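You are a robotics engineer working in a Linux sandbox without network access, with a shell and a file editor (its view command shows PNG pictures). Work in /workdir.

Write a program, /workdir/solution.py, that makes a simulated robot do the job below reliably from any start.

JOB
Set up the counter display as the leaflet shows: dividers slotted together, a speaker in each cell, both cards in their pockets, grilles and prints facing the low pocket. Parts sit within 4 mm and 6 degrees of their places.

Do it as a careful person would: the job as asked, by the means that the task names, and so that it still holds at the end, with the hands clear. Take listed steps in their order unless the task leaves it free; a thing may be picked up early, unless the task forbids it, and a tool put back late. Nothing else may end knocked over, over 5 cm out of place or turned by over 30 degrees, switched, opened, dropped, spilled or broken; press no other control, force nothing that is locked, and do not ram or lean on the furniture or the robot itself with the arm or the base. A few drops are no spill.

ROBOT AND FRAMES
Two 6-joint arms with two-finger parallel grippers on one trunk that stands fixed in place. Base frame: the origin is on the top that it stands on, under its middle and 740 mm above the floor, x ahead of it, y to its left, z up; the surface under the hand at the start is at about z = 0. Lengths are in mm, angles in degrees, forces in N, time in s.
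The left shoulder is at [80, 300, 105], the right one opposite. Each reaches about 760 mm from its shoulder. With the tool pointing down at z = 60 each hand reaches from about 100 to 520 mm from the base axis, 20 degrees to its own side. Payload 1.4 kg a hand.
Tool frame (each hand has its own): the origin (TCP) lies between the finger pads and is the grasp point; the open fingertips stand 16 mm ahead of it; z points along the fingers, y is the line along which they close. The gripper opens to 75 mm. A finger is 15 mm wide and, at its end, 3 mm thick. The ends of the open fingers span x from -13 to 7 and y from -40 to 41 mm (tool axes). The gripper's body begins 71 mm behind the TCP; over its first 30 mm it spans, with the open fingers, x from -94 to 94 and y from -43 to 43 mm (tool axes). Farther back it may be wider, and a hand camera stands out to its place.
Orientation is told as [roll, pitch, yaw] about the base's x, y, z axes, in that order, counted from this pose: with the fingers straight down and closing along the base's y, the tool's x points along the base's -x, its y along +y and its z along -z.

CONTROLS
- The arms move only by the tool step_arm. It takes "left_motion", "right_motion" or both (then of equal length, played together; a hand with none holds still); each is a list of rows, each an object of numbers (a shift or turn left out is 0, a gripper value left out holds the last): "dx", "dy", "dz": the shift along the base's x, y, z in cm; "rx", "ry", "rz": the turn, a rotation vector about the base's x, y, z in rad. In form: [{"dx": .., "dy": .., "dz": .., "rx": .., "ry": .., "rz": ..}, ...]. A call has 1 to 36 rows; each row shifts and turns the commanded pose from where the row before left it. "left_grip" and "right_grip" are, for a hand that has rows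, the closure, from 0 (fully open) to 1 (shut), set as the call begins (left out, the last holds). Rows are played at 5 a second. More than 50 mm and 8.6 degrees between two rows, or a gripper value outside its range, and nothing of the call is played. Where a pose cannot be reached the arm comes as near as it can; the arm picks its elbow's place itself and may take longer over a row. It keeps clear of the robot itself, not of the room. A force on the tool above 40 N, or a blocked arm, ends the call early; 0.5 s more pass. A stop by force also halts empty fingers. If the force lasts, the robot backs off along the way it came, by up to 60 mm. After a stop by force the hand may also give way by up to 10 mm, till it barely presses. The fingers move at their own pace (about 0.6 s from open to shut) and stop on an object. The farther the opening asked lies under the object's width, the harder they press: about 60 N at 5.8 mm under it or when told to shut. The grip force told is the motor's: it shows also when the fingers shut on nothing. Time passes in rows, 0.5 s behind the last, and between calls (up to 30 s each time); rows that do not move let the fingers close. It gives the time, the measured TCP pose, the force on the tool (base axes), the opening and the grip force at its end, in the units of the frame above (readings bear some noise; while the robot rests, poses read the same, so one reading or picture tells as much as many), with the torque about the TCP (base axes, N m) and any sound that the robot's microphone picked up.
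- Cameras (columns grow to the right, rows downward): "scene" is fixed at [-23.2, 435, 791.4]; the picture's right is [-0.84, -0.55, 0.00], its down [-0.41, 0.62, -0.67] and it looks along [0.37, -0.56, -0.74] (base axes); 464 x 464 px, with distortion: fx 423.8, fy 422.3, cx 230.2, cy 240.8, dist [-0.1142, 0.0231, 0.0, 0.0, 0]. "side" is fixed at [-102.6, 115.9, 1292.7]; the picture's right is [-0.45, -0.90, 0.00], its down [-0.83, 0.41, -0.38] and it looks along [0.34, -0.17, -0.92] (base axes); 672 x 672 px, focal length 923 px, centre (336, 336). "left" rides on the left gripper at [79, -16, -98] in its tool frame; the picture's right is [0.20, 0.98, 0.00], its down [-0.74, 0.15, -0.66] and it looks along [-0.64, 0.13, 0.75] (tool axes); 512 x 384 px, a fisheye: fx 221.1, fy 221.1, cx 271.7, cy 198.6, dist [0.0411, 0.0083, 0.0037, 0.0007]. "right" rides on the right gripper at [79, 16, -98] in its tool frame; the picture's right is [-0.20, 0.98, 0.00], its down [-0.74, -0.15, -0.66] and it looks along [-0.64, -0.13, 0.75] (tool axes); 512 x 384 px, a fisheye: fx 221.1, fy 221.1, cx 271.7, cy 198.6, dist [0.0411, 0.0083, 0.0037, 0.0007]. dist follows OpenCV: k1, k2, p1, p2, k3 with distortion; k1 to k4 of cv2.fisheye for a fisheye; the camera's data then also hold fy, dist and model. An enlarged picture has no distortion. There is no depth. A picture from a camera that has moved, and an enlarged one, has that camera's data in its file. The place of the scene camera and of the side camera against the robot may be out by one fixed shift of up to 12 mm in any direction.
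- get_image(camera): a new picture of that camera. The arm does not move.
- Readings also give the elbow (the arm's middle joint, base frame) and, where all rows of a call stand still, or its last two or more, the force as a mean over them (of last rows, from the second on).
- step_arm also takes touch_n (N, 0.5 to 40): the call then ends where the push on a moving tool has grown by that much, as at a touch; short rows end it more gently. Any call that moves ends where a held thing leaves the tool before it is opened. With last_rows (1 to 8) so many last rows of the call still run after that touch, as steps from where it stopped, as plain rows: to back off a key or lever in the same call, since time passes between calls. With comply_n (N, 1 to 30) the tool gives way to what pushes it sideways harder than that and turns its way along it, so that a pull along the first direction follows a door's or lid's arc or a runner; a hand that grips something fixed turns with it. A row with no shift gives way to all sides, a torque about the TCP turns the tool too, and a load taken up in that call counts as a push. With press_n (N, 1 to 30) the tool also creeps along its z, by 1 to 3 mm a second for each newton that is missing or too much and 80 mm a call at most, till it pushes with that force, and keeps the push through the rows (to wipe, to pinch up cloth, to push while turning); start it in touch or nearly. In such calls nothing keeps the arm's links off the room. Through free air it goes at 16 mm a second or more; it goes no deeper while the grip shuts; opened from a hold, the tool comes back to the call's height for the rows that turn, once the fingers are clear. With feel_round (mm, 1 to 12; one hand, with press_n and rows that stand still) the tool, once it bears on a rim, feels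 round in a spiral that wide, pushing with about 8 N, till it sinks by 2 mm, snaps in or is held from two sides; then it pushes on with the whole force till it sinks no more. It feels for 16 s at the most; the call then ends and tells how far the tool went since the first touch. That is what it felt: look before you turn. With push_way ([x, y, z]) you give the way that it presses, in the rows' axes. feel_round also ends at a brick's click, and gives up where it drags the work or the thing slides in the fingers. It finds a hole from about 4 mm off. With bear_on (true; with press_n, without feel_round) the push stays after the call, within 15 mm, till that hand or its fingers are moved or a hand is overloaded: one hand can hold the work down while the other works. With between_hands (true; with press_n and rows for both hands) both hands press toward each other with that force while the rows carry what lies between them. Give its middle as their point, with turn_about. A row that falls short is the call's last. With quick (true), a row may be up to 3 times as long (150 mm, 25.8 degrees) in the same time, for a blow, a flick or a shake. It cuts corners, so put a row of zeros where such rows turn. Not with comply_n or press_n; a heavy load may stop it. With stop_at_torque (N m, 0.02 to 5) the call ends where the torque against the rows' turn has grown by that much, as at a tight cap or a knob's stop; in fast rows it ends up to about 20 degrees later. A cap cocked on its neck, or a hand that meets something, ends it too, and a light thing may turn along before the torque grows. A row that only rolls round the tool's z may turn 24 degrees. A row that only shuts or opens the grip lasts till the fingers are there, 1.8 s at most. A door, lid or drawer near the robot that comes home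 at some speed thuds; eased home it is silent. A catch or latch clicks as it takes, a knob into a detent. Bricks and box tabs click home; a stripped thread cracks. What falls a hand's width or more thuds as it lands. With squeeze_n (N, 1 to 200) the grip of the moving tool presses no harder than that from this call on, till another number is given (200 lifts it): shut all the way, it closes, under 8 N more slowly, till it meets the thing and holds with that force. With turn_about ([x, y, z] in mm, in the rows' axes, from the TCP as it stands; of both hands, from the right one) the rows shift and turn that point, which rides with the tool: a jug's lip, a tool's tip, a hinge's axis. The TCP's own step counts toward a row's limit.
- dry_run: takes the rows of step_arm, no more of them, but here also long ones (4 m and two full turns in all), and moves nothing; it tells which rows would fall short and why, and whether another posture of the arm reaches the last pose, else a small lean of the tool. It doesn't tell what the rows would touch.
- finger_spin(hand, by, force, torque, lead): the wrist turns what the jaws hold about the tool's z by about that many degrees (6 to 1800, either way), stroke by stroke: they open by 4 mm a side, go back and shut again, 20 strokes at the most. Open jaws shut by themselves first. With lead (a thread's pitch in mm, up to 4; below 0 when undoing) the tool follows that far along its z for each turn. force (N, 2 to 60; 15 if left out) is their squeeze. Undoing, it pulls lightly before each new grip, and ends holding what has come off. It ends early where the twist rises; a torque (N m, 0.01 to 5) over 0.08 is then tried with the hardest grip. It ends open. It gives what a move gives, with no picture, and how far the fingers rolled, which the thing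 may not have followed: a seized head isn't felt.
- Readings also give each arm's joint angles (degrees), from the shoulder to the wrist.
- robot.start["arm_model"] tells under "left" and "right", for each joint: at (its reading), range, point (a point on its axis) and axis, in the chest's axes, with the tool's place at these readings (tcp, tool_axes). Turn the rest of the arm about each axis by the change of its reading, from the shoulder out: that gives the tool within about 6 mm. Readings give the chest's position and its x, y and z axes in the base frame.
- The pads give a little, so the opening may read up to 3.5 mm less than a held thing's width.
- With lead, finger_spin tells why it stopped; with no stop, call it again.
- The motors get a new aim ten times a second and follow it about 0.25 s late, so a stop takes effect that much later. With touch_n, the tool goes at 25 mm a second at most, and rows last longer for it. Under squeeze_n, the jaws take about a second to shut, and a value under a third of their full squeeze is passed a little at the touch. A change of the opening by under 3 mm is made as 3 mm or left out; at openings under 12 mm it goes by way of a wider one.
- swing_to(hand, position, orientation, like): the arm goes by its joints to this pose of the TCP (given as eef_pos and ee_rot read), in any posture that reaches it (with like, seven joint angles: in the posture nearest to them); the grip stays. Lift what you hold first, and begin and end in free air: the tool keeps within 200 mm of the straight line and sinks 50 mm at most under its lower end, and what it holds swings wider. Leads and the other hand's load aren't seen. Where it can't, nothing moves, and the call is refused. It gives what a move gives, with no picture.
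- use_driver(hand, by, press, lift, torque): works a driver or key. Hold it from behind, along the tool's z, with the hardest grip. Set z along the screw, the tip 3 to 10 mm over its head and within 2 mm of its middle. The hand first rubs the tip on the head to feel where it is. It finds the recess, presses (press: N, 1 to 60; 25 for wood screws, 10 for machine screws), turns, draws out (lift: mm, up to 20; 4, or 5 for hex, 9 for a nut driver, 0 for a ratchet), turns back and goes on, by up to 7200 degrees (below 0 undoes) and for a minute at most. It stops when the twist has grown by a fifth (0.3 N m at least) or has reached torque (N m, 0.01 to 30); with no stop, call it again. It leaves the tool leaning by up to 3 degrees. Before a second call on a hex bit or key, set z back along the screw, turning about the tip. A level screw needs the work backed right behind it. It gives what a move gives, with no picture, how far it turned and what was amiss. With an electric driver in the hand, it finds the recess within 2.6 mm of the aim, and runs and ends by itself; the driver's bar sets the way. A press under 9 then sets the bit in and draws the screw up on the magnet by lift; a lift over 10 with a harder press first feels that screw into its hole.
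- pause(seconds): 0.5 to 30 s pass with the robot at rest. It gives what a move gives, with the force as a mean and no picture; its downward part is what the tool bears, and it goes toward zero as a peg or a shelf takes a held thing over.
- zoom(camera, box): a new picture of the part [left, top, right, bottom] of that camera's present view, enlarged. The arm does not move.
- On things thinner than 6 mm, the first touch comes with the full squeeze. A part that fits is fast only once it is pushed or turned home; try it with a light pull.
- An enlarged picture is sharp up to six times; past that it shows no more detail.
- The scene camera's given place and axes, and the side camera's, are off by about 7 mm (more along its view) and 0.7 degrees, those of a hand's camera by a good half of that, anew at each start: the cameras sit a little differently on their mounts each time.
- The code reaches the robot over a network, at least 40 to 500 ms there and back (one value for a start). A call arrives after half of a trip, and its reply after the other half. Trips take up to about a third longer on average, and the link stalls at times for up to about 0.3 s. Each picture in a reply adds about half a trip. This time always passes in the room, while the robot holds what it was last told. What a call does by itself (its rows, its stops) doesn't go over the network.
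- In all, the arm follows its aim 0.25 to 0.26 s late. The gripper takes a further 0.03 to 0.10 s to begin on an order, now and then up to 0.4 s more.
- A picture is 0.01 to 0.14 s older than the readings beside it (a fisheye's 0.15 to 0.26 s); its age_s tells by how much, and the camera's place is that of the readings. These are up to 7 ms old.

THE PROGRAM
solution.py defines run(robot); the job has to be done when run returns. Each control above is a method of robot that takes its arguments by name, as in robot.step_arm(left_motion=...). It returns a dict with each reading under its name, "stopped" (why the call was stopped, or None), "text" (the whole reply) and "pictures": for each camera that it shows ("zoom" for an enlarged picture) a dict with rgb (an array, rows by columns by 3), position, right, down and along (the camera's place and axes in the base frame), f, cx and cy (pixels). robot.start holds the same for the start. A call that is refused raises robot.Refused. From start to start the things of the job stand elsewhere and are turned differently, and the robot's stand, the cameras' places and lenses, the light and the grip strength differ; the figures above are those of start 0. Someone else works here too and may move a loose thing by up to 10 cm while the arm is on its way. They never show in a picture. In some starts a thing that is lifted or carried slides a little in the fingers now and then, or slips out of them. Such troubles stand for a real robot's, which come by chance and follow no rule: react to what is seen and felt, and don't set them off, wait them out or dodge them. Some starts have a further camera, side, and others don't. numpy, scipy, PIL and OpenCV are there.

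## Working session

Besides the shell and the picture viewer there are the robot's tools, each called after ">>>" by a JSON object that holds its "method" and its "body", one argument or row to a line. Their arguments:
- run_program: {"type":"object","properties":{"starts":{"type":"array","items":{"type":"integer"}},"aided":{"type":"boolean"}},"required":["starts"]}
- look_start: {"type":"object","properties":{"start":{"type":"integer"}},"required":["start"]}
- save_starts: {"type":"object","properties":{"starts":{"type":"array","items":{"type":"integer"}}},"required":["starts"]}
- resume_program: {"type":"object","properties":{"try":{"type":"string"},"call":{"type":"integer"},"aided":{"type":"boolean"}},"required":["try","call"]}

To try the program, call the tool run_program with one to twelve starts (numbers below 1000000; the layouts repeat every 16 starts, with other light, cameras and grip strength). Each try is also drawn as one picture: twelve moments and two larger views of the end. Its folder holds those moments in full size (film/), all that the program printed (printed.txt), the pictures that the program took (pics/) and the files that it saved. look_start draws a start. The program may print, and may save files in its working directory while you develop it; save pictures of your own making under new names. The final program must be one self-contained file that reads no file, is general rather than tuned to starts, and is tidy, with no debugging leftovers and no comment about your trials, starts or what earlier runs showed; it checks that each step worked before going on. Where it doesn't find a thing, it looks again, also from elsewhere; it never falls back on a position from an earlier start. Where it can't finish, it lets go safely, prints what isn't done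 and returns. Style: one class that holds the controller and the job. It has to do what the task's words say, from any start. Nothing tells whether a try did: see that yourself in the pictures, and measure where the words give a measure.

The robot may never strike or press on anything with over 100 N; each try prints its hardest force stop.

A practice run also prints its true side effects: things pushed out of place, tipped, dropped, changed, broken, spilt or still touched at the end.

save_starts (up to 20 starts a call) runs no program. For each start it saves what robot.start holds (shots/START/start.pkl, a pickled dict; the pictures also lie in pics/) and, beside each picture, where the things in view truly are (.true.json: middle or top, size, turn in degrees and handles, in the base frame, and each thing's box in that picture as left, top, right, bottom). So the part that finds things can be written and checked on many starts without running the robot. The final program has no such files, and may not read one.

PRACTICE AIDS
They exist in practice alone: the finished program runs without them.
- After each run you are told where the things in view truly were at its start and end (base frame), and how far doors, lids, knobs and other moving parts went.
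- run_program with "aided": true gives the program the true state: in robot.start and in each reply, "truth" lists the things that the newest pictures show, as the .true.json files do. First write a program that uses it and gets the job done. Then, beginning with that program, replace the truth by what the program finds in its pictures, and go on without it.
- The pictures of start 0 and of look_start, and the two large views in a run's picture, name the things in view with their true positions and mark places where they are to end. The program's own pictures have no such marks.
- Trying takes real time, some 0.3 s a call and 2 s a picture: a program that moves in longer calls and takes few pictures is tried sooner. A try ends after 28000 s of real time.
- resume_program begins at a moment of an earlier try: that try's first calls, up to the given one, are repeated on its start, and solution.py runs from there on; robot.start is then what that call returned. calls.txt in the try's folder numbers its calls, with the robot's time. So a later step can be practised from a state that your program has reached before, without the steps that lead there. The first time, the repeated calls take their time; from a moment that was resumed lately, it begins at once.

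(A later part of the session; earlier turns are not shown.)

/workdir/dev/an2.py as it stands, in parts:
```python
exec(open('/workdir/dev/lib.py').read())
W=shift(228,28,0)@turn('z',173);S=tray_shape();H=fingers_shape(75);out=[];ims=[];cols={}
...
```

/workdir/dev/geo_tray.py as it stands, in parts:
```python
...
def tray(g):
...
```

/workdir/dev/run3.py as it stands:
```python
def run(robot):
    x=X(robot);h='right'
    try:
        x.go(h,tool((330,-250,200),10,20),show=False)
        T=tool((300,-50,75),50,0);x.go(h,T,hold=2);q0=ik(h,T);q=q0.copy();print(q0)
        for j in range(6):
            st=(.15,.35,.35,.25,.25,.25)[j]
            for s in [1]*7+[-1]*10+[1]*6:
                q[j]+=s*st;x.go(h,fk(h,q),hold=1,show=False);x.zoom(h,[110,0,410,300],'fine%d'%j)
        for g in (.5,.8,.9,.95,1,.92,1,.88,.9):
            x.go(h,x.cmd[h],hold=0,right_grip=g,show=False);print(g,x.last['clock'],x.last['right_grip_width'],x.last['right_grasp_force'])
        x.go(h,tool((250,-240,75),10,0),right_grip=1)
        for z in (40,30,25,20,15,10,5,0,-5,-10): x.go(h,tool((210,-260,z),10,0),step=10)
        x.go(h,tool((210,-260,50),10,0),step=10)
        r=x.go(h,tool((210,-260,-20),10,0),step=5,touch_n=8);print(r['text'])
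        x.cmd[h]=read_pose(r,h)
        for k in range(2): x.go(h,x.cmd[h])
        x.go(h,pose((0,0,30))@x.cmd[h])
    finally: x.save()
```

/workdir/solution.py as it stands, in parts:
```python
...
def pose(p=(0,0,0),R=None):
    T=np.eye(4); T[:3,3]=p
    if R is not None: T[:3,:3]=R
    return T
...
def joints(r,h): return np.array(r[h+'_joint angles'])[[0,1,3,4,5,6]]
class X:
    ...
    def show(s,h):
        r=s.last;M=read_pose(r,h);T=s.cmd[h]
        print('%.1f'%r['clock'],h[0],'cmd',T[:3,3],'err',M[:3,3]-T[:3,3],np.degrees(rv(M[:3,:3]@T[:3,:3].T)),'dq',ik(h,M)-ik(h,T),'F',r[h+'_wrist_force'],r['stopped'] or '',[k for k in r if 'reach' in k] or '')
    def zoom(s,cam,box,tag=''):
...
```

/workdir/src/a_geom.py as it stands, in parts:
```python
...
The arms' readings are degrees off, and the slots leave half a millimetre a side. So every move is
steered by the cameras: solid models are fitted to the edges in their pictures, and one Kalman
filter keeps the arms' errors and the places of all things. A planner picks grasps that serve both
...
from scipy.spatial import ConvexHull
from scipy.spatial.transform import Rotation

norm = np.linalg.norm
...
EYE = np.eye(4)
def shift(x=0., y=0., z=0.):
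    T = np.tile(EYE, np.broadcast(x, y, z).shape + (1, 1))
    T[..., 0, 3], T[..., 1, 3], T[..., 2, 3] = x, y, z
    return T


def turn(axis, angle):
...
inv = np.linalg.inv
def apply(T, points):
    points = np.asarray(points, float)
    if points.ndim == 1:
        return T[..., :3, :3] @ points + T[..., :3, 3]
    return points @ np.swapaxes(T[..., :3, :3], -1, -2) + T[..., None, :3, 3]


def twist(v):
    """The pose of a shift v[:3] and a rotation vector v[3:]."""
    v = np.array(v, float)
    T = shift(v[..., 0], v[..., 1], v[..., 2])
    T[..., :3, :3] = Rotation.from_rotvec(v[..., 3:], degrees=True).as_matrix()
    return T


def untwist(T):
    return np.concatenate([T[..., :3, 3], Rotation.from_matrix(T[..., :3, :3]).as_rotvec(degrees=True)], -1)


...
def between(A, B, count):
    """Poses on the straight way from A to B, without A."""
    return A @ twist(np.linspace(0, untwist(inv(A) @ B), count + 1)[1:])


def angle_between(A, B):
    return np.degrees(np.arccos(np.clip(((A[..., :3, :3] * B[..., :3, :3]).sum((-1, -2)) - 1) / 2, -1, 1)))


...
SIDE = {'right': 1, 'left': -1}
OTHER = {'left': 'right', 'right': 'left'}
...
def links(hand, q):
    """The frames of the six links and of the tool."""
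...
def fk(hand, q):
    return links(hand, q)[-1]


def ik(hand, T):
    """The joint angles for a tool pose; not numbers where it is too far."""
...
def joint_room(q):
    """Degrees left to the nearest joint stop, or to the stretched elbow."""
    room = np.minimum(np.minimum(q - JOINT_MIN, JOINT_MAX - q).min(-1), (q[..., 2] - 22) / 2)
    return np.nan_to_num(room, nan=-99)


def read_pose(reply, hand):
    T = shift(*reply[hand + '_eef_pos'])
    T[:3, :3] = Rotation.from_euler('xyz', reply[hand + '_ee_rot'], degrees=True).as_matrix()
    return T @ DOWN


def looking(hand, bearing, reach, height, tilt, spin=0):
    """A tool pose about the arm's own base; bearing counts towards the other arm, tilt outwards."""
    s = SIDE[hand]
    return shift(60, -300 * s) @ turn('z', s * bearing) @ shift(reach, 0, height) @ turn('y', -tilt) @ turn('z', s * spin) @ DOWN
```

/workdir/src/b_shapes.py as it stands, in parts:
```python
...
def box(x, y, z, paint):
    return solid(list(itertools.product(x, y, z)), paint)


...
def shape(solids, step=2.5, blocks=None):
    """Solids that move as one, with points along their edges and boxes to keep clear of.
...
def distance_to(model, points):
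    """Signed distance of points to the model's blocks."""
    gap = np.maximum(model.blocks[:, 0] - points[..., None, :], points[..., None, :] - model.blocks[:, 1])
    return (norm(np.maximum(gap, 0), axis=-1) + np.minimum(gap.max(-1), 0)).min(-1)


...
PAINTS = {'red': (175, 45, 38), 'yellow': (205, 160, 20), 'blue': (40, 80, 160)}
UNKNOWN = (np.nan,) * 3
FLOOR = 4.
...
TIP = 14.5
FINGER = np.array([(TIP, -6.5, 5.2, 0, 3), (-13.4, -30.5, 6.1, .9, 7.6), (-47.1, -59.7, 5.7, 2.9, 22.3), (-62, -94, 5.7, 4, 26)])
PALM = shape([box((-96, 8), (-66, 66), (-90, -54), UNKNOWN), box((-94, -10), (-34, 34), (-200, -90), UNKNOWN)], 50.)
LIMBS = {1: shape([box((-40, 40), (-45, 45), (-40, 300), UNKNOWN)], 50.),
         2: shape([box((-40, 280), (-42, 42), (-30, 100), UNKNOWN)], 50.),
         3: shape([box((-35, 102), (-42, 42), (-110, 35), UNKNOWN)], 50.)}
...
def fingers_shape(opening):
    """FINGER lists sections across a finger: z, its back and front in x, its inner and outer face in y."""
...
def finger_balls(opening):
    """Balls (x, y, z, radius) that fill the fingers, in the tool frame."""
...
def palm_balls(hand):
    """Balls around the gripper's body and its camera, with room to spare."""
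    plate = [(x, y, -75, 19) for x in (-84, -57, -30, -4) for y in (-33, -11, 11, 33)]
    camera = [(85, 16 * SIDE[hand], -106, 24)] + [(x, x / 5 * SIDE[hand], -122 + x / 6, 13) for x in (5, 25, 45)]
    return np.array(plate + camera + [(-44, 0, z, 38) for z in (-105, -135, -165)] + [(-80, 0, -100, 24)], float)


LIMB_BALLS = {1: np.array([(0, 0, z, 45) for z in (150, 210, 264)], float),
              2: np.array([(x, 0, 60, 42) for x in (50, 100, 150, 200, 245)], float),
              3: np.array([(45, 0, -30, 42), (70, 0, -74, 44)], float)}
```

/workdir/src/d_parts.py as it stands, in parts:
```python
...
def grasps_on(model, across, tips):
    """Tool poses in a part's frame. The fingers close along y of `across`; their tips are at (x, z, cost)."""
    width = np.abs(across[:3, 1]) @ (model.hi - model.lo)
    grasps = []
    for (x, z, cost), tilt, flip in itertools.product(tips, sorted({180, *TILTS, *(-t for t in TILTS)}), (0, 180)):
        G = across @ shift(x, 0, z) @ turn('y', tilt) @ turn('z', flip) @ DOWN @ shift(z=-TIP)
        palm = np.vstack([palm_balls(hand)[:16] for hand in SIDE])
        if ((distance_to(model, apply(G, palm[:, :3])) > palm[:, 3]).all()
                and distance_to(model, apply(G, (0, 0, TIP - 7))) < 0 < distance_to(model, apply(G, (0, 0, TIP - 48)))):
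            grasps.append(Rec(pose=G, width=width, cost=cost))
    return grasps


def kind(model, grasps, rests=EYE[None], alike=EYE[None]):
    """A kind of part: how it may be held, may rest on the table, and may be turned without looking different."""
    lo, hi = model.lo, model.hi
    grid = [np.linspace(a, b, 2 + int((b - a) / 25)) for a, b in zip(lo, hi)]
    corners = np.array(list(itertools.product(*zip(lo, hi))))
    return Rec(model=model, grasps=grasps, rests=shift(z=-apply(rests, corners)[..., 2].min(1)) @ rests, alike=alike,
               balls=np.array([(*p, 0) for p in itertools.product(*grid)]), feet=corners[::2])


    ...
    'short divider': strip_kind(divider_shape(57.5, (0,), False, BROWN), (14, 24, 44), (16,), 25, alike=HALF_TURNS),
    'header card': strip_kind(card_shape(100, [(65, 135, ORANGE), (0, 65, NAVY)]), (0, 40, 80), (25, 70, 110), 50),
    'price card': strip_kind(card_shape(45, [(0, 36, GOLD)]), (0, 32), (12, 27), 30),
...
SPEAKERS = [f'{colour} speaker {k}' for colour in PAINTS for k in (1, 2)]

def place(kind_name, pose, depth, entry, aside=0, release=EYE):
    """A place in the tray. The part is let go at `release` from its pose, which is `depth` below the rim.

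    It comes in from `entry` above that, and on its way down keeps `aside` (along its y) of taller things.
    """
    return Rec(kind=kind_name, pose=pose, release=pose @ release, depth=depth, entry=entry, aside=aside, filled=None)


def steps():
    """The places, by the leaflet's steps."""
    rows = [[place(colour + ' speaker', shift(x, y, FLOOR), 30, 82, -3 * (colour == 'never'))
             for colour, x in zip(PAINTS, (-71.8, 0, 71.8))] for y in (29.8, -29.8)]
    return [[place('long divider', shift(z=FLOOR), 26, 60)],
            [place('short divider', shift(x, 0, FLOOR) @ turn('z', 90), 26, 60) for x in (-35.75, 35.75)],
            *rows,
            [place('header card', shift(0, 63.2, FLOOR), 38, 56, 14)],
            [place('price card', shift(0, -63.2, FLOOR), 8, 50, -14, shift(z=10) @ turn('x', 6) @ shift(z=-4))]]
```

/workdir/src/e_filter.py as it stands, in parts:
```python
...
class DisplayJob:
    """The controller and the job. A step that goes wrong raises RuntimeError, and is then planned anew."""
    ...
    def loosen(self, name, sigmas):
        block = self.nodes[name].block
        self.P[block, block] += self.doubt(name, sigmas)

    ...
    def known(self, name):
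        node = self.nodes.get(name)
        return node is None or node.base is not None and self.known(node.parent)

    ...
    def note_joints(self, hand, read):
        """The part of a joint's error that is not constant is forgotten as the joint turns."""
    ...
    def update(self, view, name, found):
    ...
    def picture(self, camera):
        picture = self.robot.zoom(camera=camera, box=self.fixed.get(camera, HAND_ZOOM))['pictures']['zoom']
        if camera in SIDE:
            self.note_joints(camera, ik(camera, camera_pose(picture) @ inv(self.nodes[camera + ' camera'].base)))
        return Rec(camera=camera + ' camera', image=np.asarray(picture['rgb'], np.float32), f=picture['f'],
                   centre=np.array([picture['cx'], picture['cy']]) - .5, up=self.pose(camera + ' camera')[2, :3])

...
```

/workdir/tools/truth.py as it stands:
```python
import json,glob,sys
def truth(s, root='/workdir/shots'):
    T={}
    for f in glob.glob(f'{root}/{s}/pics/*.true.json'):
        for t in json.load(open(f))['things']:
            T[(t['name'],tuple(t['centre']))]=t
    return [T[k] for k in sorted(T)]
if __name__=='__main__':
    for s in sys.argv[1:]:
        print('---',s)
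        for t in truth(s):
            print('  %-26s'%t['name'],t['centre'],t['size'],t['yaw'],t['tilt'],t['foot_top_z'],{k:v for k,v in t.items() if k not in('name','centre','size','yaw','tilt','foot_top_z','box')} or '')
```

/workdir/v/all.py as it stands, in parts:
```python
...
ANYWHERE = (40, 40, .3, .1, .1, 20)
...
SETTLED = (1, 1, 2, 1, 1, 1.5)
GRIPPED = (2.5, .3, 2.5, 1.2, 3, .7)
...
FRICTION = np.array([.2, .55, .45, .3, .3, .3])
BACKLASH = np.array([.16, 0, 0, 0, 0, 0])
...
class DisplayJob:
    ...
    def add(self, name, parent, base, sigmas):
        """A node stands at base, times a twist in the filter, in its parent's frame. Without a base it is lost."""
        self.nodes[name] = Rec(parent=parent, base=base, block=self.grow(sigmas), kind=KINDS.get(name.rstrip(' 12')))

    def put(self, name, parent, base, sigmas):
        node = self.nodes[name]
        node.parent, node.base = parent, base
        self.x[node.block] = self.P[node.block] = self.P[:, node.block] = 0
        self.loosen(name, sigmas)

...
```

```bash
cd /workdir; python3 - <<'E'
s=open('src/b_shapes.py').read()
s=s.rstrip('\n')+'''


def room(hand, q, opening, bodies, load=None, floor=0):
    """How far the fingers and the rest of an arm stay from the bodies, at each set of joint angles.

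    `load` holds balls in the tool frame; they count with the rest.
    """
    frames, fingers = links(hand, q), finger_balls(round(opening))
    carried = np.vstack([fingers, palm_balls(hand)] + ([] if load is None else [load]))
    groups = [(frames[-1], carried)] + [(frames[k], balls) for k, balls in LIMB_BALLS.items()]
    centres = np.concatenate([apply(F, balls[:, :3]) for F, balls in groups], 1)
    distance = centres[..., 2] - floor
    own = distance[:, :len(carried)]
    np.minimum(own, distance_to(LIMBS[1], apply(inv(frames[1]), centres[:, :len(carried)])), out=own)
    for model, T in bodies:
        local = apply(inv(T), centres.reshape(-1, 3)).reshape(centres.shape)
        near = ((local > model.lo - 75) & (local < model.hi + 75)).all(-1)
        distance[near] = np.minimum(distance[near], distance_to(model, local[near]))
    distance -= np.concatenate([balls[:, 3] for _, balls in groups])
    return distance[:, :len(fingers)].min(1), distance[:, len(fingers):].min(1)


def standoff(T):
    """Tool poses from which empty fingers come to T: backed off along the fingers, and above the speakers."""
    T = T @ shift(z=-45)
    return shift(z=np.maximum(100 - apply(T, (0, 0, TIP))[..., 2], 0)) @ T


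'''
open('src/b_shapes.py','w').write(s)
s=open('src/d_parts.py').read()
a=s.index('def place(')
s=s[:a]+'''def place(kind_name, pose, depth, entry, aside=0, release=EYE):
    """A place in the tray. Its part is let go at `release` from its pose, and is then `depth` below the rim.

    The part comes in from `entry` above that, and on its way down keeps `aside` (along the tray's y) of taller things.
    """
    return Rec(kind=kind_name, pose=pose, release=pose @ release, depth=depth, entry=entry, aside=aside, part=None)


def steps():
    """The places, by the leaflet's steps."""
    return [[place('long divider', shift(z=FLOOR), 26, 60)],
            [place('short divider', shift(x, 0, FLOOR) @ turn('z', 90), 26, 60, -3) for x in (-35.75, 35.75)],
            *([place(colour + ' speaker', shift(x, y, FLOOR), 28, 82, -3) for colour, x in zip(PAINTS, (-71.8, 0, 71.8))]
              for y in (29.8, -29.8)),
            [place('header card', shift(0, 63.2, FLOOR), 38, 56, 14)],
            [place('price card', shift(0, -63.2, FLOOR), 8, 50, -14, shift(z=10) @ turn('x', 6) @ shift(z=-4))]]


def air_stops(model):
    """Poses between the arms at which a part may change hands."""
    x, y, z, yaw, pitch = np.array(list(itertools.product((210, 290, 370), (-80, 0, 80), (190, 260), range(0, 360, 30), (-45, 0, 45)))).T
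    return shift(x, y, z) @ turn('z', yaw) @ turn('y', pitch) @ shift(*-(model.lo + model.hi) / 2)


def hands_apart(giver, given, taken):
    """The room between the two hands for each pair of grasps on one part."""
    a, b = (np.vstack([finger_balls(10)[::3], palm_balls(hand)]) for hand in (giver, OTHER[giver]))
    theirs, radii = apply(taken, b[:, :3]).reshape(-1, 3), np.tile(b[:, 3], len(taken))
    return np.array([((cdist(apply(G, a[:, :3]), theirs) - a[:, 3:]).min(0) - radii).reshape(len(taken), -1).min(1) for G in given])


def barrier(margin, enough):
    """A cost that is nothing for enough margin, and endless for none."""
    return np.where(margin > 0, np.maximum(enough / np.maximum(margin, 1e-3) - 1, 0), np.inf)


'''
s=s.replace("grasps.append(Rec(pose=G, width=width, cost=cost))","grasps.append((G, width, cost))")
s=s.replace("    return Rec(model=model, grasps=grasps, rests","    poses, widths, costs = map(np.array, zip(*grasps)) if grasps else (None,) * 3\n    return Rec(model=model, grasps=poses, widths=widths, costs=costs, rests")
open('src/d_parts.py','w').write(s)
s=open('src/a_geom.py').read()
s=s.replace("from scipy.spatial.transform","from scipy.spatial.distance import cdist\nfrom scipy.spatial.transform")
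open('src/a_geom.py','w').write(s)
E
cat > src/f_motion.py <<'E'
    # ------------------------------------------------------------ moving

    def rows_to(self, arm, poses):
        """Rows that take the commanded pose through these poses, rounded as the robot rounds them."""
        rows = []
        for T in poses:
            move = T[:3, 3] - arm.command[:3, 3]
            spin = Rotation.from_matrix(T[:3, :3] @ arm.command[:3, :3].T).as_rotvec()
            count = 1 + int(max(norm(move) / 47, norm(spin) / .145))
            row = np.r_[np.round(move / count / 10, 2), np.round(spin / count, 4)]
            rows += [dict(zip(('dx', 'dy', 'dz', 'rx', 'ry', 'rz'), row.tolist()))] * count
            self.nudge(arm, count * np.r_[row[:3] * 10, np.degrees(row[3:])])
        return rows

    @staticmethod
    def nudge(arm, step):
        """Shifts the commanded pose, and turns it about the TCP, along the base's axes."""
        position = arm.command[:3, 3]
        arm.command = shift(*position) @ twist(step) @ shift(*-position) @ arm.command

    def play(self, hand, rows, **options):
        for first in range(0, len(rows), 36):
            reply = self.robot.step_arm(**{hand + '_motion': rows[first:first + 36]}, **options)
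            for side, arm in self.arms.items():
                self.note_joints(side, ik(side, read_pose(reply, side)))
                arm.opening = reply[side + '_grip_width']
            if reply['stopped'] or 'out of reach' in reply['text']:
                self.arms[hand].command = read_pose(reply, hand)
                raise RuntimeError(f'the {hand} arm was stopped: {reply["stopped"] or "out of reach"}')

    def follow(self, hand, path, speed=175, free=True, **options):
        """Moves through true joint angles. Each joint is led by its friction, and a free move corrects what is left."""
        arm, here = self.arms[hand], self.joints(hand)
        if not np.isfinite(path).all():
            raise RuntimeError(f'the {hand} arm cannot reach its aim')
        error, slack, aims = here - arm.read - arm.slack, arm.slack, []
        for q in path:
            A, B = fk(hand, here), fk(hand, q)
            length = max(norm(B[:3, 3] - A[:3, 3]), 5 * angle_between(A, B), 5 * np.abs(q - here).max())
            way = np.clip((q - here) / .15, -1, 1)
            slack = slack - way * BACKLASH - np.abs(way) * slack
            aims += list(np.linspace(here, q, 2 + int(length * 5 / speed))[1:] - error - slack + way * FRICTION)
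            here = q
        self.play(hand, self.rows_to(arm, fk(hand, np.array(aims + aims[-1:]))), **options)
        if np.abs(way[0]) == 1:
            arm.slack = slack
        wanted, reached = fk(hand, here - error - slack), fk(hand, arm.read)
        miss = np.r_[reached[:3, 3] - wanted[:3, 3], untwist(reached @ inv(wanted))[3:]]
        if free:
            self.nudge(arm, np.clip(.5 * miss, -3, 3))
        return miss

    def glide(self, hand, *poses, **options):
        """Moves the tool along straight lines."""
        path, here = [], self.pose(hand)
        for T in poses:
            path += list(ik(hand, between(here, T, 1 + int(norm(T[:3, 3] - here[:3, 3]) / 25))))
            here = T
        return self.follow(hand, np.array(path), **options)

    def grip(self, hand, opening):
        """Opens the fingers so far, or shuts them at 0."""
        self.play(hand, [{'dz': 0.}] * 3, **{hand + '_grip': float(np.clip(1 - opening / 75, 0, 1))})

    def route(self, hand, goal, opening):
        """Joint angles that lead to the goal, well clear of all things and of whatever else is low on the table."""
        arm, start, rng = self.arms[hand], self.joints(hand), np.random.default_rng(0)
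        bodies, load = self.bodies([arm.load], [OTHER[hand]]), None
        if arm.load:
            balls = self.nodes[arm.load].kind.balls
            load = np.c_[apply(self.pose(arm.load, hand), balls[:, :3]), balls[:, 3]]
        ends = np.array([start, goal])
        tips, least = fk(hand, ends)[:, :3, 3], np.minimum(*room(hand, ends, opening, bodies, load, 55)) - 2

        def clear(q):
            need = np.minimum((least + .2 * cdist(fk(hand, q)[:, :3, 3], tips)).min(1), 25)
            return np.minimum(*room(hand, q, opening, bodies, load, 55)) >= need

        def steps_between(a, b):
            return np.linspace(a, b, 2 + int(np.abs(b - a) @ (9, 9, 7, 5, 4, 3) / 15))

        if clear(steps_between(start, goal)).all():
            return ends[1:]
        for scatter in (10, 25, 40):
            share = np.clip(rng.uniform(-.3, 1.3, (200, 1)), 0, 1)
            nodes = start + share * (goal - start) + rng.normal(0, scatter, (200, 6)) * rng.uniform(.2, 1, (200, 1))
            nodes = np.vstack([ends, nodes[(self.margin(hand, nodes) > 3) & clear(nodes)]])
            lengths, checked = cdist(nodes * (3, 3, 2, 1.5, 1, 1), nodes * (3, 3, 2, 1.5, 1, 1)) + 20, set()
            for _ in range(300):
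                total, onward = dijkstra(lengths, False, 1, True)
                if np.isinf(total[0]):
                    break
                path = [0]
                while path[-1] != 1:
                    path.append(onward[path[-1]])
                for a, b in zip(path, path[1:]):
                    if (a, b) not in checked and not clear(steps_between(nodes[a], nodes[b])).all():
                        lengths[a, b] = lengths[b, a] = np.inf
                        break
                    checked.add((a, b))
                else:
                    return nodes[path[1:]]
        raise RuntimeError(f'the {hand} arm finds no free way')

    def travel(self, hand, T, opening=None):
        """Takes the tool to a pose by a free way. Empty fingers take the opening on the way."""
        arm, goal = self.arms[hand], ik(hand, T)
        if self.margin(hand, goal) < 0:
            raise RuntimeError(f'the {hand} arm cannot reach its aim')
        options = {} if opening is None or arm.load else {hand + '_grip': 1 - opening / 75}
        self.follow(hand, self.route(hand, goal, max(arm.opening, opening or 0)), **options)

    def park(self, hand):
        T = looking(hand, -20, 220, 240, 25)
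        if norm(self.pose(hand)[:3, 3] - T[:3, 3]) > 40:
            self.travel(hand, T)

E
cat > src/g_plan.py <<'E'
    # ------------------------------------------------------------ planning

    def margin(self, hand, q):
        """Degrees left to the nearest joint stop, both truly and as the robot reads its joints."""
        return np.minimum(joint_room(q), joint_room(q - self.x[self.arms[hand].zero]))

    def reach_costs(self, hand, T):
        return barrier(self.margin(hand, ik(hand, T)) - 1.5, 7)

    def grasp_costs(self, hand, name, T, grasps, openings, lift, snug):
        """What it costs to hold a part at T with each grasp, with the ways in and out; `lift` is the part's way.

        Where it is `snug`, the fingers need next to no room.
        """
        held = T @ grasps
        poses = np.array([held, standoff(held), lift @ held])
        costs = self.reach_costs(hand, poses).max(0) + (1 + held[:, 2, 2]) * 2
        bodies = self.bodies([name], [])
        for opening in np.unique(openings):
            i = np.flatnonzero(np.isfinite(costs) & (openings == opening))
            if len(i):
                q = ik(hand, poses[:, i])
                q = np.concatenate([q[:1] + share * (q[1:] - q[:1]) for share in (.15, .5, 1)] + [q[:1]])
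                fingers, rest = (d.reshape(len(q), -1).min(0) for d in room(hand, q.reshape(-1, 6), opening, bodies))
                costs[i] += (barrier(fingers + 2, 3) if snug else barrier(fingers, 4)) + barrier(rest + 1, 7)
        return costs

    def pick_costs(self, hand, name):
        kind = self.nodes[name].kind
        return self.grasp_costs(hand, name, self.pose(name), kind.grasps, np.minimum(kind.widths + 17, 75), self.lift(name), False)

    def lift(self, name):
        """The move that takes a part clear of what it stands in or among."""
        return shift(z=55 if self.nodes[name].parent == 'rack' else 75)

    def at_place(self, place, height=0, aside=0):
        return self.pose('tray') @ shift(y=aside) @ place.release @ shift(z=height)

    def table_stops(self, name):
        """Poses at which a speaker may stand on the way: on the table between the arms, with room all round."""
        spots = np.array([(x, y, 30) for x in range(170, 420, 60) for y in range(-200, 340, 60)], float)
        spots = spots[spots[:, 1] > self.pose('rack')[1, 3] + 100]
        free = np.all([distance_to(model, apply(inv(T), spots)) > 75 for model, T in self.bodies([name], [])], 0)
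        return (shift(*spots[free, :2].T)[:, None] @ turn('z', np.arange(0, 360, 30))).reshape(-1, 4, 4)

    def plan(self, name, places, most_stops):
        """The next move on the cheapest way of a part into one of the places, or None.

        That is a grasp to pick it with or, once it is held, a place or a stop to take it to.
        """
        kind, holder = self.nodes[name].kind, self.nodes[name].parent
        grasps, widths, levers = kind.grasps, kind.widths, kind.costs
        if holder in SIDE:
            k = self.arms[holder].grasp
            grasps, widths, levers = np.concatenate([grasps, [self.pose(holder, name)]]), np.r_[widths, widths[k]], np.r_[levers, levers[k]]
            first = {hand: np.where((np.arange(len(grasps)) == len(grasps) - 1) & (hand == holder), 0, np.inf) for hand in SIDE}
        else:
            first = {hand: self.pick_costs(hand, name) for hand in SIDE}
        ends = [(place, A) for place in places if name.startswith(place.kind) for A in kind.alike]
        last = {hand: levers + np.array([self.grasp_costs(hand, name, self.at_place(place) @ A, grasps, widths,
                                                          self.at_place(place, place.entry, place.aside) @ inv(self.at_place(place)), True)
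                                         for place, A in ends]) for hand in SIDE}
        onward = {hand: last[hand].min(0) for hand in SIDE}
        for hand in SIDE:
            onward[hand][len(kind.grasps):] += 0 if hand == holder else np.inf
        best, stops = Rec(cost=np.inf), None
        for count in range(most_stops + 1):
            if count:
                stops = stops or self.stop_table(name, grasps, levers)
                before, onward = onward, {hand: self.through_stops(stops, hand, onward) for hand in SIDE}
            for hand in SIDE:
                total = first[hand] + onward[hand]
                k = total.argmin()
                if total[k] < best.cost:
                    move = Rec(cost=total[k], name=name, hand=hand, grasp=k, place=None, stop=None)
                    if holder in SIDE and count:
                        move.stop = self.choose_stop(stops, name, grasps, before)
                    elif holder in SIDE:
                        move.place, move.flip = ends[last[hand][:, k].argmin()]
                    if holder not in SIDE or move.stop or move.place:
                        best = move
            if best.cost < 10 + 8 * count:
                break
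        return best if np.isfinite(best.cost) else None

    def stop_table(self, name, grasps, levers):
        """The stops for a part, the cost of each grasp at each stop, and that of each change from one grasp to another."""
        on_table = name in SPEAKERS
        poses = self.table_stops(name) if on_table else air_stops(self.model(name))
        usable = grasps[:, 2, 2] < -.45 if on_table else np.ones(len(grasps), bool)
        held = poses[:, None] @ grasps[usable]
        costs = {hand: np.full((len(poses), len(grasps)), np.inf, np.float32) for hand in SIDE}
        for hand in SIDE:
            ways = [held, standoff(held)] + [shift(z=75) @ held] * on_table
            costs[hand][:, usable] = np.max([self.reach_costs(hand, way) for way in ways], 0) + (1 + held[..., 2, 2]) * (2 if on_table else .3)
        changes = {}
        for giver, taker in itertools.product(SIDE, SIDE):
            if on_table or giver != taker:
                apart = 0 if on_table else 2 * barrier(hands_apart(giver, grasps, grasps) - 4, 25)
                changes[giver, taker] = np.float32(5 + apart + np.minimum(levers, 9) / 10 + np.zeros((len(grasps), 1)))
                changes[giver, taker][:, len(self.nodes[name].kind.grasps):] = np.inf
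        return Rec(poses=poses, costs=costs, changes=changes)

    @staticmethod
    def through_stops(stops, hand, onward):
        """The cost from each grasp of a hand on, by way of one more stop."""
        best = np.full(len(onward[hand]), np.inf)
        for (giver, taker), change in stops.changes.items():
            if giver == hand:
                for mine, theirs in zip(stops.costs[giver], stops.costs[taker] + onward[taker]):
                    i, j = np.flatnonzero(np.isfinite(mine)), np.flatnonzero(np.isfinite(theirs))
                    if len(i) and len(j):
                        best[i] = np.minimum(best[i], mine[i] + (change[i][:, j] + theirs[j]).min(1))
        return best

    def choose_stop(self, stops, name, grasps, onward):
        """The cheapest stop for the held part at which both arms have room."""
        giver, kind = self.nodes[name].parent, self.nodes[name].kind
        options = []
        for (hand, taker), change in stops.changes.items():
            if hand == giver:
                total = stops.costs[giver][:, -1:] + change[-1] + stops.costs[taker] + onward[taker]
                options += [(total.flat[k], taker, *np.unravel_index(k, total.shape)) for k in np.argsort(total, None)[:400]]
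        bodies = self.bodies([name], [])
        for cost, taker, s, k in sorted(options):
            if np.isinf(cost):
                break
            T = stops.poses[s]
            tools = {giver: T @ grasps[-1]} if taker == giver else {giver: T @ grasps[-1], taker: T @ grasps[k]}
            if name in SPEAKERS:
                fits = all(np.isfinite(self.grasp_costs(hand, name, T, grasps[[j]], np.array([75]), shift(z=75), False))
                           for hand, j in ((giver, -1), (taker, k)))
            else:
                fits = self.room_to_pass(tools, bodies + [(kind.model, T)])
            if fits:
                return Rec(pose=T, taker=taker, grasp=k)
        return None

    def room_to_pass(self, tools, bodies):
        """Whether each hand can come and go beside the other, both truly and as the robot reads its joints."""
        for hand, T in tools.items():
            other = OTHER[hand]
            way, still = ik(hand, np.array([T, T @ shift(z=-20), standoff(T)])), ik(other, tools[other])
            if np.min(room(hand, way, 20, bodies[:-1], floor=55)) < 20 or room(hand, way, 20, bodies[-1:])[1].min() < 0:
                return False
            for share in (0, 1):
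                frames = links(other, still - share * self.x[self.arms[other].zero])
                arm = [(fingers_shape(3), frames[-1]), (GRIPPER, frames[-1])] + [(limb, frames[k]) for k, limb in LIMBS.items()]
                if np.min(room(hand, way - share * self.x[self.arms[hand].zero], 20, arm)) < 3:
                    return False
        return True

E
python3 - <<'E'
s=open('/workdir/src/b_shapes.py').read()
s=s.replace('''PALM = shape([box((-96, 8), (-66, 66), (-90, -54), UNKNOWN), box((-94, -10), (-34, 34), (-200, -90), UNKNOWN)], 50.)''',
'''PALM = shape([box((-96, 8), (-66, 66), (-90, -54), UNKNOWN), box((-94, -10), (-34, 34), (-200, -90), UNKNOWN)], 50.,
             [((-96, -46, -90), (8, 46, -58)), ((-94, -34, -200), (-10, 34, -90)), ((-10, -32, -128), (102, 32, -88))])''')
open('/workdir/src/b_shapes.py','w').write(s)
s=open('/workdir/src/g_plan.py').read()
s=s.replace('GRIPPER','PALM')
open('/workdir/src/g_plan.py','w').write(s)
E
cat > src/h_job.py <<'E'
    # ------------------------------------------------------------ looking

    def look(self, camera, names):
        """Checks things in a new picture. One that is not where it should be is searched for, and else is lost."""
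        view, seen = self.picture(camera), []
        for name in names:
            node = self.nodes[name]
            if name in ('tray', 'rack') and self.known(name):
                self.loosen(name, (.2, .2, 0, 0, 0, .1))
            if node.parent in SIDE and name in self.things:
                self.loosen(name, (.2, .03, .2, .05, .2, .05))
            there = self.track(view, name) if self.known(name) else False
            if there is False and node.parent is None:
                there = self.hunt(view, name)
            if there:
                seen.append(name)
        return seen

    def lost(self):
        return [name for name in self.things if self.nodes[name].base is None]

    def viewpoints(self):
        for reach, height, tilt in ((250, 250, 20), (300, 200, 25)):
            for bearings in ((20, 60), (55, 25), (-15, -10), (85, 85)):
                for hand, bearing in zip(SIDE, bearings):
                    yield hand, looking(hand, bearing, reach, height, tilt)
            for camera in self.fixed:
                yield camera, None

    def survey(self):
        """Looks from one place after another until all things are found."""
        for count, (camera, T) in enumerate(self.viewpoints()):
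            if count >= 4 and not self.lost():
                break
            if camera in SIDE:
                if abs(T[1, 3]) < 150:
                    self.park(OTHER[camera])
                self.travel(camera, T)
            order = sorted(self.things, key=lambda name: not self.known(name))
            self.look(camera, [camera + ' fingers'] * (camera in SIDE) + order)

    def build(self):
        for hand in SIDE:
            self.glide(hand, shift(-20, 0, 90) @ self.pose(hand) @ turn('y', -20))
        self.survey()


def run(robot):
    DisplayJob(robot).build()
E
cat > dev/wrap.py <<'E'


# ---- development wrapper
import pickle, copy, time, traceback
np.set_printoptions(precision=2, suppress=True, linewidth=170)
class Spy:
    def __init__(s, robot): s.r, s.start, s.n, s.calls, s.last, s.truth = robot, robot.start, 0, [], robot.start, {}
    def __getattr__(s, k):
        f = getattr(s.r, k)
        if isinstance(f, type): return f
        def call(**a):
            s.n += 1; r = f(**a)
            if 'clock' in r: s.last = r
            s.calls.append((s.n, k, a, {x: y for x, y in r.items() if x != 'pictures'}, {c: {x: y for x, y in p.items() if x != 'rgb'} for c, p in r.get('pictures', {}).items()}))
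            return r
        return call
def snapshot(j):
    return copy.deepcopy(dict(x=j.x, P=np.float64(j.P), arms=j.arms, steps=j.steps, nodes={k: {a: b for a, b in vars(n).items() if a != 'kind'} for k, n in j.nodes.items()}))
def restore(j, s):
    s = copy.deepcopy(s); j.x, j.P, j.arms, j.steps = s['x'], s['P'], s['arms'], s['steps']
    for k, n in s['nodes'].items(): vars(j.nodes[k]).update(n)
def short(n): return ''.join(w[:3] for w in n.replace(' speaker', '').replace(' divider', '').replace(' card', '').split())
LOG = []
def note(*a): LOG.append(' '.join(str(x) for x in a))
_fit = fit
FITS = []
def fit(*a, **k):
    f = _fit(*a, **k); FITS.append(f); return f
class Dev(DisplayJob):
    looks = []
    def look(s, camera, names, *a, **k):
        snap = snapshot(s); s.line = []; t = time.process_time()
        try: return super().look(camera, names, *a, **k)
        finally:
            s.looks.append((s.robot.n, camera, list(names), snap)); note('#%d look' % s.robot.n, camera, ' '.join(s.line), '%.1fs' % (time.process_time() - t))
    def track(s, view, name, *a, **k):
        FITS.clear(); s.sur = 0; r = super().track(view, name, *a, **k)
        if r is not None: s.line.append('%s%s:%s/%d%s' % ('' if r else '!', short(name), ','.join('%.0f' % (100 * f.share) for f in FITS if f), FITS[0].count, '(%.0f)' % s.sur if s.sur > 12 else ''))
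        return r
    def surprise(s, *a):
        r = super().surprise(*a); s.sur = max(getattr(s, 'sur', 0), r); return r
    def hunt(s, view, name, *a, **k):
        FITS.clear(); r = super().hunt(view, name, *a, **k)
        if r or any(f and f.share > .55 for f in FITS): s.line.append('%s%s:%s' % ('+' if r else '?', short(name), ','.join('%.0f' % (100 * f.share) for f in FITS if f)))
        return r
    def follow(s, hand, path, *a, **k):
        m = super().follow(hand, path, *a, **k)
        note('#%d' % s.robot.n, hand[0], 'to', s.pose(hand)[:3, 3].round(0), 'miss', m, 'F', np.round(s.robot.last[hand + '_wrist_force']), '' if k.get('free', True) else 'contact'); return m
    def grip(s, hand, opening, *a, **k):
        super().grip(hand, opening, *a, **k); note('#%d' % s.robot.n, hand[0], 'grip', round(opening, 1), '->', s.arms[hand].opening, s.robot.last[hand + '_grasp_force'])
    def plan(s, name, *a, **k):
        t = time.process_time(); m = super().plan(name, *a, **k)
        note('plan', name, m and ('%.1f' % m.cost, m.hand, int(m.grasp), 'place' if m.place else 'stop' if m.stop else 'pick'), '%.1fs' % (time.process_time() - t)); return m
_print = print
def print(*a): note('PRINT', *a); _print(*a)
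def run(robot):
    spy = Spy(robot); j = Dev(spy); t = time.time()
    try: j.build()
    except Exception: note(traceback.format_exc()); _print(traceback.format_exc()[-600:])
    finally:
        start = {k: v for k, v in robot.start.items() if k != 'pictures'}; start['pictures'] = {c: dict(p, rgb=np.zeros(p['rgb'].shape[:2] + (0,))) for c, p in robot.start['pictures'].items()}
        note('end: calls', spy.n, 'clock', spy.last['clock'], 'real %.0f' % (time.time() - t), 'zero', *(j.x[a.zero] for a in j.arms.values()))
        pickle.dump(dict(start=start, calls=spy.calls, looks=j.looks, end=snapshot(j)), open('log.pkl', 'wb')); open('log.txt', 'w').write('\n'.join(LOG) + '\n')
E
cat > dev/make.py <<'E'
import glob,sys
s=''.join(open(f).read() for f in sorted(glob.glob('/workdir/src/*.py')))
for extra in sys.argv[1:]: s+=open('/workdir/dev/%s.py'%extra).read()
compile(s,'solution.py','exec');open('/workdir/solution.py','w').write(s)
E
cat > dev/t1.py <<'E'
exec(open('/workdir/dev/lib.py').read())
from truth import truth
def setup(s):
    S=pickle.load(open('/workdir/shots/%d/start.pkl'%s,'rb'));j=DisplayJob(Rec(start=S));n={}
    tt=truth(s)+[t for t in truth(s+16) if t['name'] not in [u['name'] for u in truth(s)]] if s<16 else truth(s)
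    for t in tt:
        T=shift(*t['centre'][:2])@turn('z',t['yaw']);nm=t['name']
        if nm=='blue display tray': j.put('tray',None,T,ANYWHERE)
        if nm=='header card': j.put('rack',None,T@shift(0,-48,0),ANYWHERE)
        if nm=='leaflet' and abs(t['centre'][1])<350: j.put('leaflet',None,T@shift(0,-96.5,0)@turn('x',-29),ANYWHERE)
        if nm.startswith('small') and nm.endswith('speaker'):
            k=nm[6:];n[k]=n.get(k,0)+1
            if n[k]<3: j.put('%s %d'%(k,n[k]),None,T,ANYWHERE)
    return j
if __name__=='__main__':
  for s in map(int,sys.argv[1:]):
    j=setup(s);t0=time.time();out=[]
    if not j.known('rack'): print(s,'no rack');continue
    j.nodes['header card'].base=shift(115)@j.nodes['header card'].base
    for step in j.steps:
        while any(p.part is None for p in step):
            todo=[p for p in step if p.part is None]
            names=[n for n in j.things if j.known(n) and j.nodes[n].parent!='tray' and any(n.startswith(p.kind) for p in todo)]
            ms=[m for m in (j.plan(n,todo,0) for n in names) if m and m.cost<10] or [m for m in (j.plan(n,todo,2) for n in names) if m]
            if not ms: out.append('FAIL '+todo[0].kind);todo[0].part='x';continue
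            m=min(ms,key=lambda m:m.cost);name=m.name;K=j.nodes[name].kind;o=name[:3]+'%.0f:'%m.cost;hand,k=m.hand,m.grasp
            for _ in range(4):
                G=K.grasps[k];tip=apply(G,(0,0,TIP));o+='%s(%d,%d,t%d)'%(hand[0].upper(),round(tip[0]),round(tip[2]),round(np.degrees(np.arccos(-G[2,2]))))
                j.put(name,hand,inv(G),GRIPPED);j.arms[hand].grasp=k;m=j.plan(name,todo,2)
                if not m: o+='FAIL';todo[0].part='x';j.put(name,'tray',todo[0].pose,SETTLED);break
                if m.place: j.put(name,'tray',m.place.pose,SETTLED);m.place.part=name;break
                hand,k=m.stop.taker,m.stop.grasp
            out.append(o)
    print(s,'%.0fs'%(time.time()-t0),j.lost(),' '.join(out),flush=True)
E
python3 dev/make.py wrap; timeout 550 python3 dev/t1.py 1 0
```

```text
1 11s [] lon1:R(-15,16,t0) sho0:R(-14,16,t0) sho0:R(-14,16,t10) yel0:R(0,40,t10) blu1:R(0,40,t10) red1:R(0,40,t10) blu1:L(0,40,t20) red1:R(0,31,t0) yel6:R(0,31,t20)R(0,40,t0) hea0:R(0,110,t20) pri0:R(0,27,t0)
0 17s [] lon1:R(-15,16,t0) sho0:R(-14,16,t0) sho0:R(-14,16,t10) blu1:R(0,40,t10) red1:R(0,31,t10) yel1:L(0,44,t30) red1:R(0,40,t20) yel3:L(0,44,t40) blu6:L(0,31,t0)R(0,44,t10) hea12:R(-80,110,t40)FAIL pri11:R(32,27,t0)L(-32,12,t90)R(0,27,t10)
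```

>>> {"method": "run_program", "body": {
  "starts": [1,3]
}}

```text
start 1: the program ran to its end; ended at 76 s after 29 calls; force stops 0; side effects: none; picture: runs/011_start1/film.png
truly, at the start (base frame, mm): blue display tray middle [247.0, -152.0, 21.0], turned 168.0 degrees; long divider middle [365.0, -356.0, 21.0], turned -180.0 degrees; short divider middle [436.0, -292.0, 21.0], turned -180.0 degrees; short divider middle [294.0, -292.0, 21.0], turned -180.0 degrees; small red speaker middle [446.0, -208.0, 34.0], turned -95.0 degrees; small red speaker middle [191.0, 97.0, 34.0], turned 48.0 degrees; small yellow speaker middle [452.0, 4.0, 34.0], turned 25.0 degrees; small yellow speaker middle [237.0, -3.0, 34.0], turned -59.0 degrees; small blue speaker middle [329.0, 33.0, 34.0], turned -101.0 degrees; small blue speaker middle [344.0, 171.0, 34.0], turned -167.0 degrees; header card middle [365.0, -388.0, 74.0], turned -180.0 degrees; price card middle [300.0, -324.0, 24.0], turned -180.0 degrees; circuit board middle [375.0, -495.0, 22.0], turned -93.0 degrees; battery pack middle [245.0, -500.0, 8.0], turned -86.0 degrees; white battery clip middle [305.0, -535.0, 7.0], turned -90.0 degrees; leaflet middle [630.0, -130.0, 133.0], turned -90.0 degrees
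truly, at the end (base frame, mm): blue display tray middle [247.0, -152.0, 21.0], turned 168.0 degrees; long divider middle [365.0, -356.0, 21.0], turned -180.0 degrees; short divider middle [436.0, -292.0, 21.0], turned -180.0 degrees; short divider middle [294.0, -292.0, 21.0], turned -180.0 degrees; small red speaker middle [446.0, -208.0, 34.0], turned -95.0 degrees; small red speaker middle [191.0, 97.0, 34.0], turned 48.0 degrees; small yellow speaker middle [452.0, 4.0, 34.0], turned 25.0 degrees; small yellow speaker middle [237.0, -3.0, 34.0], turned -59.0 degrees; small blue speaker middle [329.0, 33.0, 34.0], turned -101.0 degrees; small blue speaker middle [344.0, 171.0, 34.0], turned -167.0 degrees; header card middle [365.0, -388.0, 74.0], turned -180.0 degrees; price card middle [300.0, -324.0, 24.0], turned -180.0 degrees; red wireless module middle [305.0, -468.0, 5.0], turned -90.0 degrees; battery pack middle [245.0, -500.0, 8.0], turned -86.0 degrees; white battery clip middle [305.0, -535.0, 7.0], turned -90.0 degrees; circuit board middle [375.0, -495.0, 22.0], turned -93.0 degrees
solution.py:423: RuntimeWarning: invalid value encountered in divide
  return np.exp(total / (weight + 1e-6)) * np.clip(2.5 * seen / facing - .6, 0, 1)

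start 3: the program ran to its end; ended at 31 s after 12 calls; force stops 0; side effects: none; picture: runs/011_start3/film.png
truly, at the start (base frame, mm): blue display tray middle [228.0, 28.0, 21.0], turned 173.0 degrees; long divider middle [365.0, -156.0, 21.0], turned -180.0 degrees; short divider middle [436.0, -92.0, 21.0], turned -180.0 degrees; short divider middle [294.0, -92.0, 21.0], turned -180.0 degrees; small red speaker middle [433.0, 109.0, 34.0], turned -165.0 degrees; small red speaker middle [264.0, 205.0, 34.0], turned -105.0 degrees; small yellow speaker middle [300.0, 303.0, 34.0], turned 4.0 degrees; small yellow speaker middle [408.0, 280.0, 34.0], turned 5.0 degrees; small blue speaker middle [162.0, 220.0, 34.0], turned -126.0 degrees; small blue speaker middle [443.0, 427.0, 34.0], turned 82.0 degrees; header card middle [365.0, -188.0, 74.0], turned -180.0 degrees; price card middle [300.0, -124.0, 24.0], turned -180.0 degrees; circuit board middle [375.0, -295.0, 22.0], turned -93.0 degrees; white battery clip middle [305.0, -335.0, 7.0], turned -90.0 degrees; red wireless module middle [305.0, -268.0, 5.0], turned -90.0 degrees; battery pack middle [245.0, -300.0, 8.0], turned -86.0 degrees
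truly, at the end (base frame, mm): blue display tray middle [228.0, 28.0, 21.0], turned 173.0 degrees; long divider middle [365.0, -156.0, 21.0], turned -180.0 degrees; short divider middle [436.0, -92.0, 21.0], turned -180.0 degrees; short divider middle [294.0, -92.0, 21.0], turned -180.0 degrees; small red speaker middle [433.0, 109.0, 34.0], turned -165.0 degrees; small red speaker middle [264.0, 205.0, 34.0], turned -105.0 degrees; small yellow speaker middle [300.0, 303.0, 34.0], turned 4.0 degrees; small yellow speaker middle [408.0, 280.0, 34.0], turned 5.0 degrees; small blue speaker middle [162.0, 220.0, 34.0], turned -126.0 degrees; small blue speaker middle [443.0, 427.0, 34.0], turned 82.0 degrees; header card middle [365.0, -188.0, 74.0], turned -180.0 degrees; price card middle [300.0, -124.0, 24.0], turned -180.0 degrees; red wireless module middle [305.0, -268.0, 5.0], turned -90.0 degrees; battery pack middle [245.0, -300.0, 8.0], turned -86.0 degrees; white battery clip middle [305.0, -335.0, 7.0], turned -90.0 degrees; circuit board middle [375.0, -295.0, 22.0], turned -93.0 degrees
Traceback (most recent call last):
  File "solution.py", line 1228, in run
    try: j.build()
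         ~~~~~~~^^
  File "solution.py", line 1166, in build
    self.survey()
    ~~~~~~~~~~~^^
  File "solution.py", line 1159, in survey
    self.travel(camera, T)
    ~~~~~~~~~~~^^^^^^^^^^^
  File "solution.py", line 961, in travel
    raise RuntimeError(f'the {hand} arm cannot reach its aim')
RuntimeError: the right arm cannot reach its aim
```

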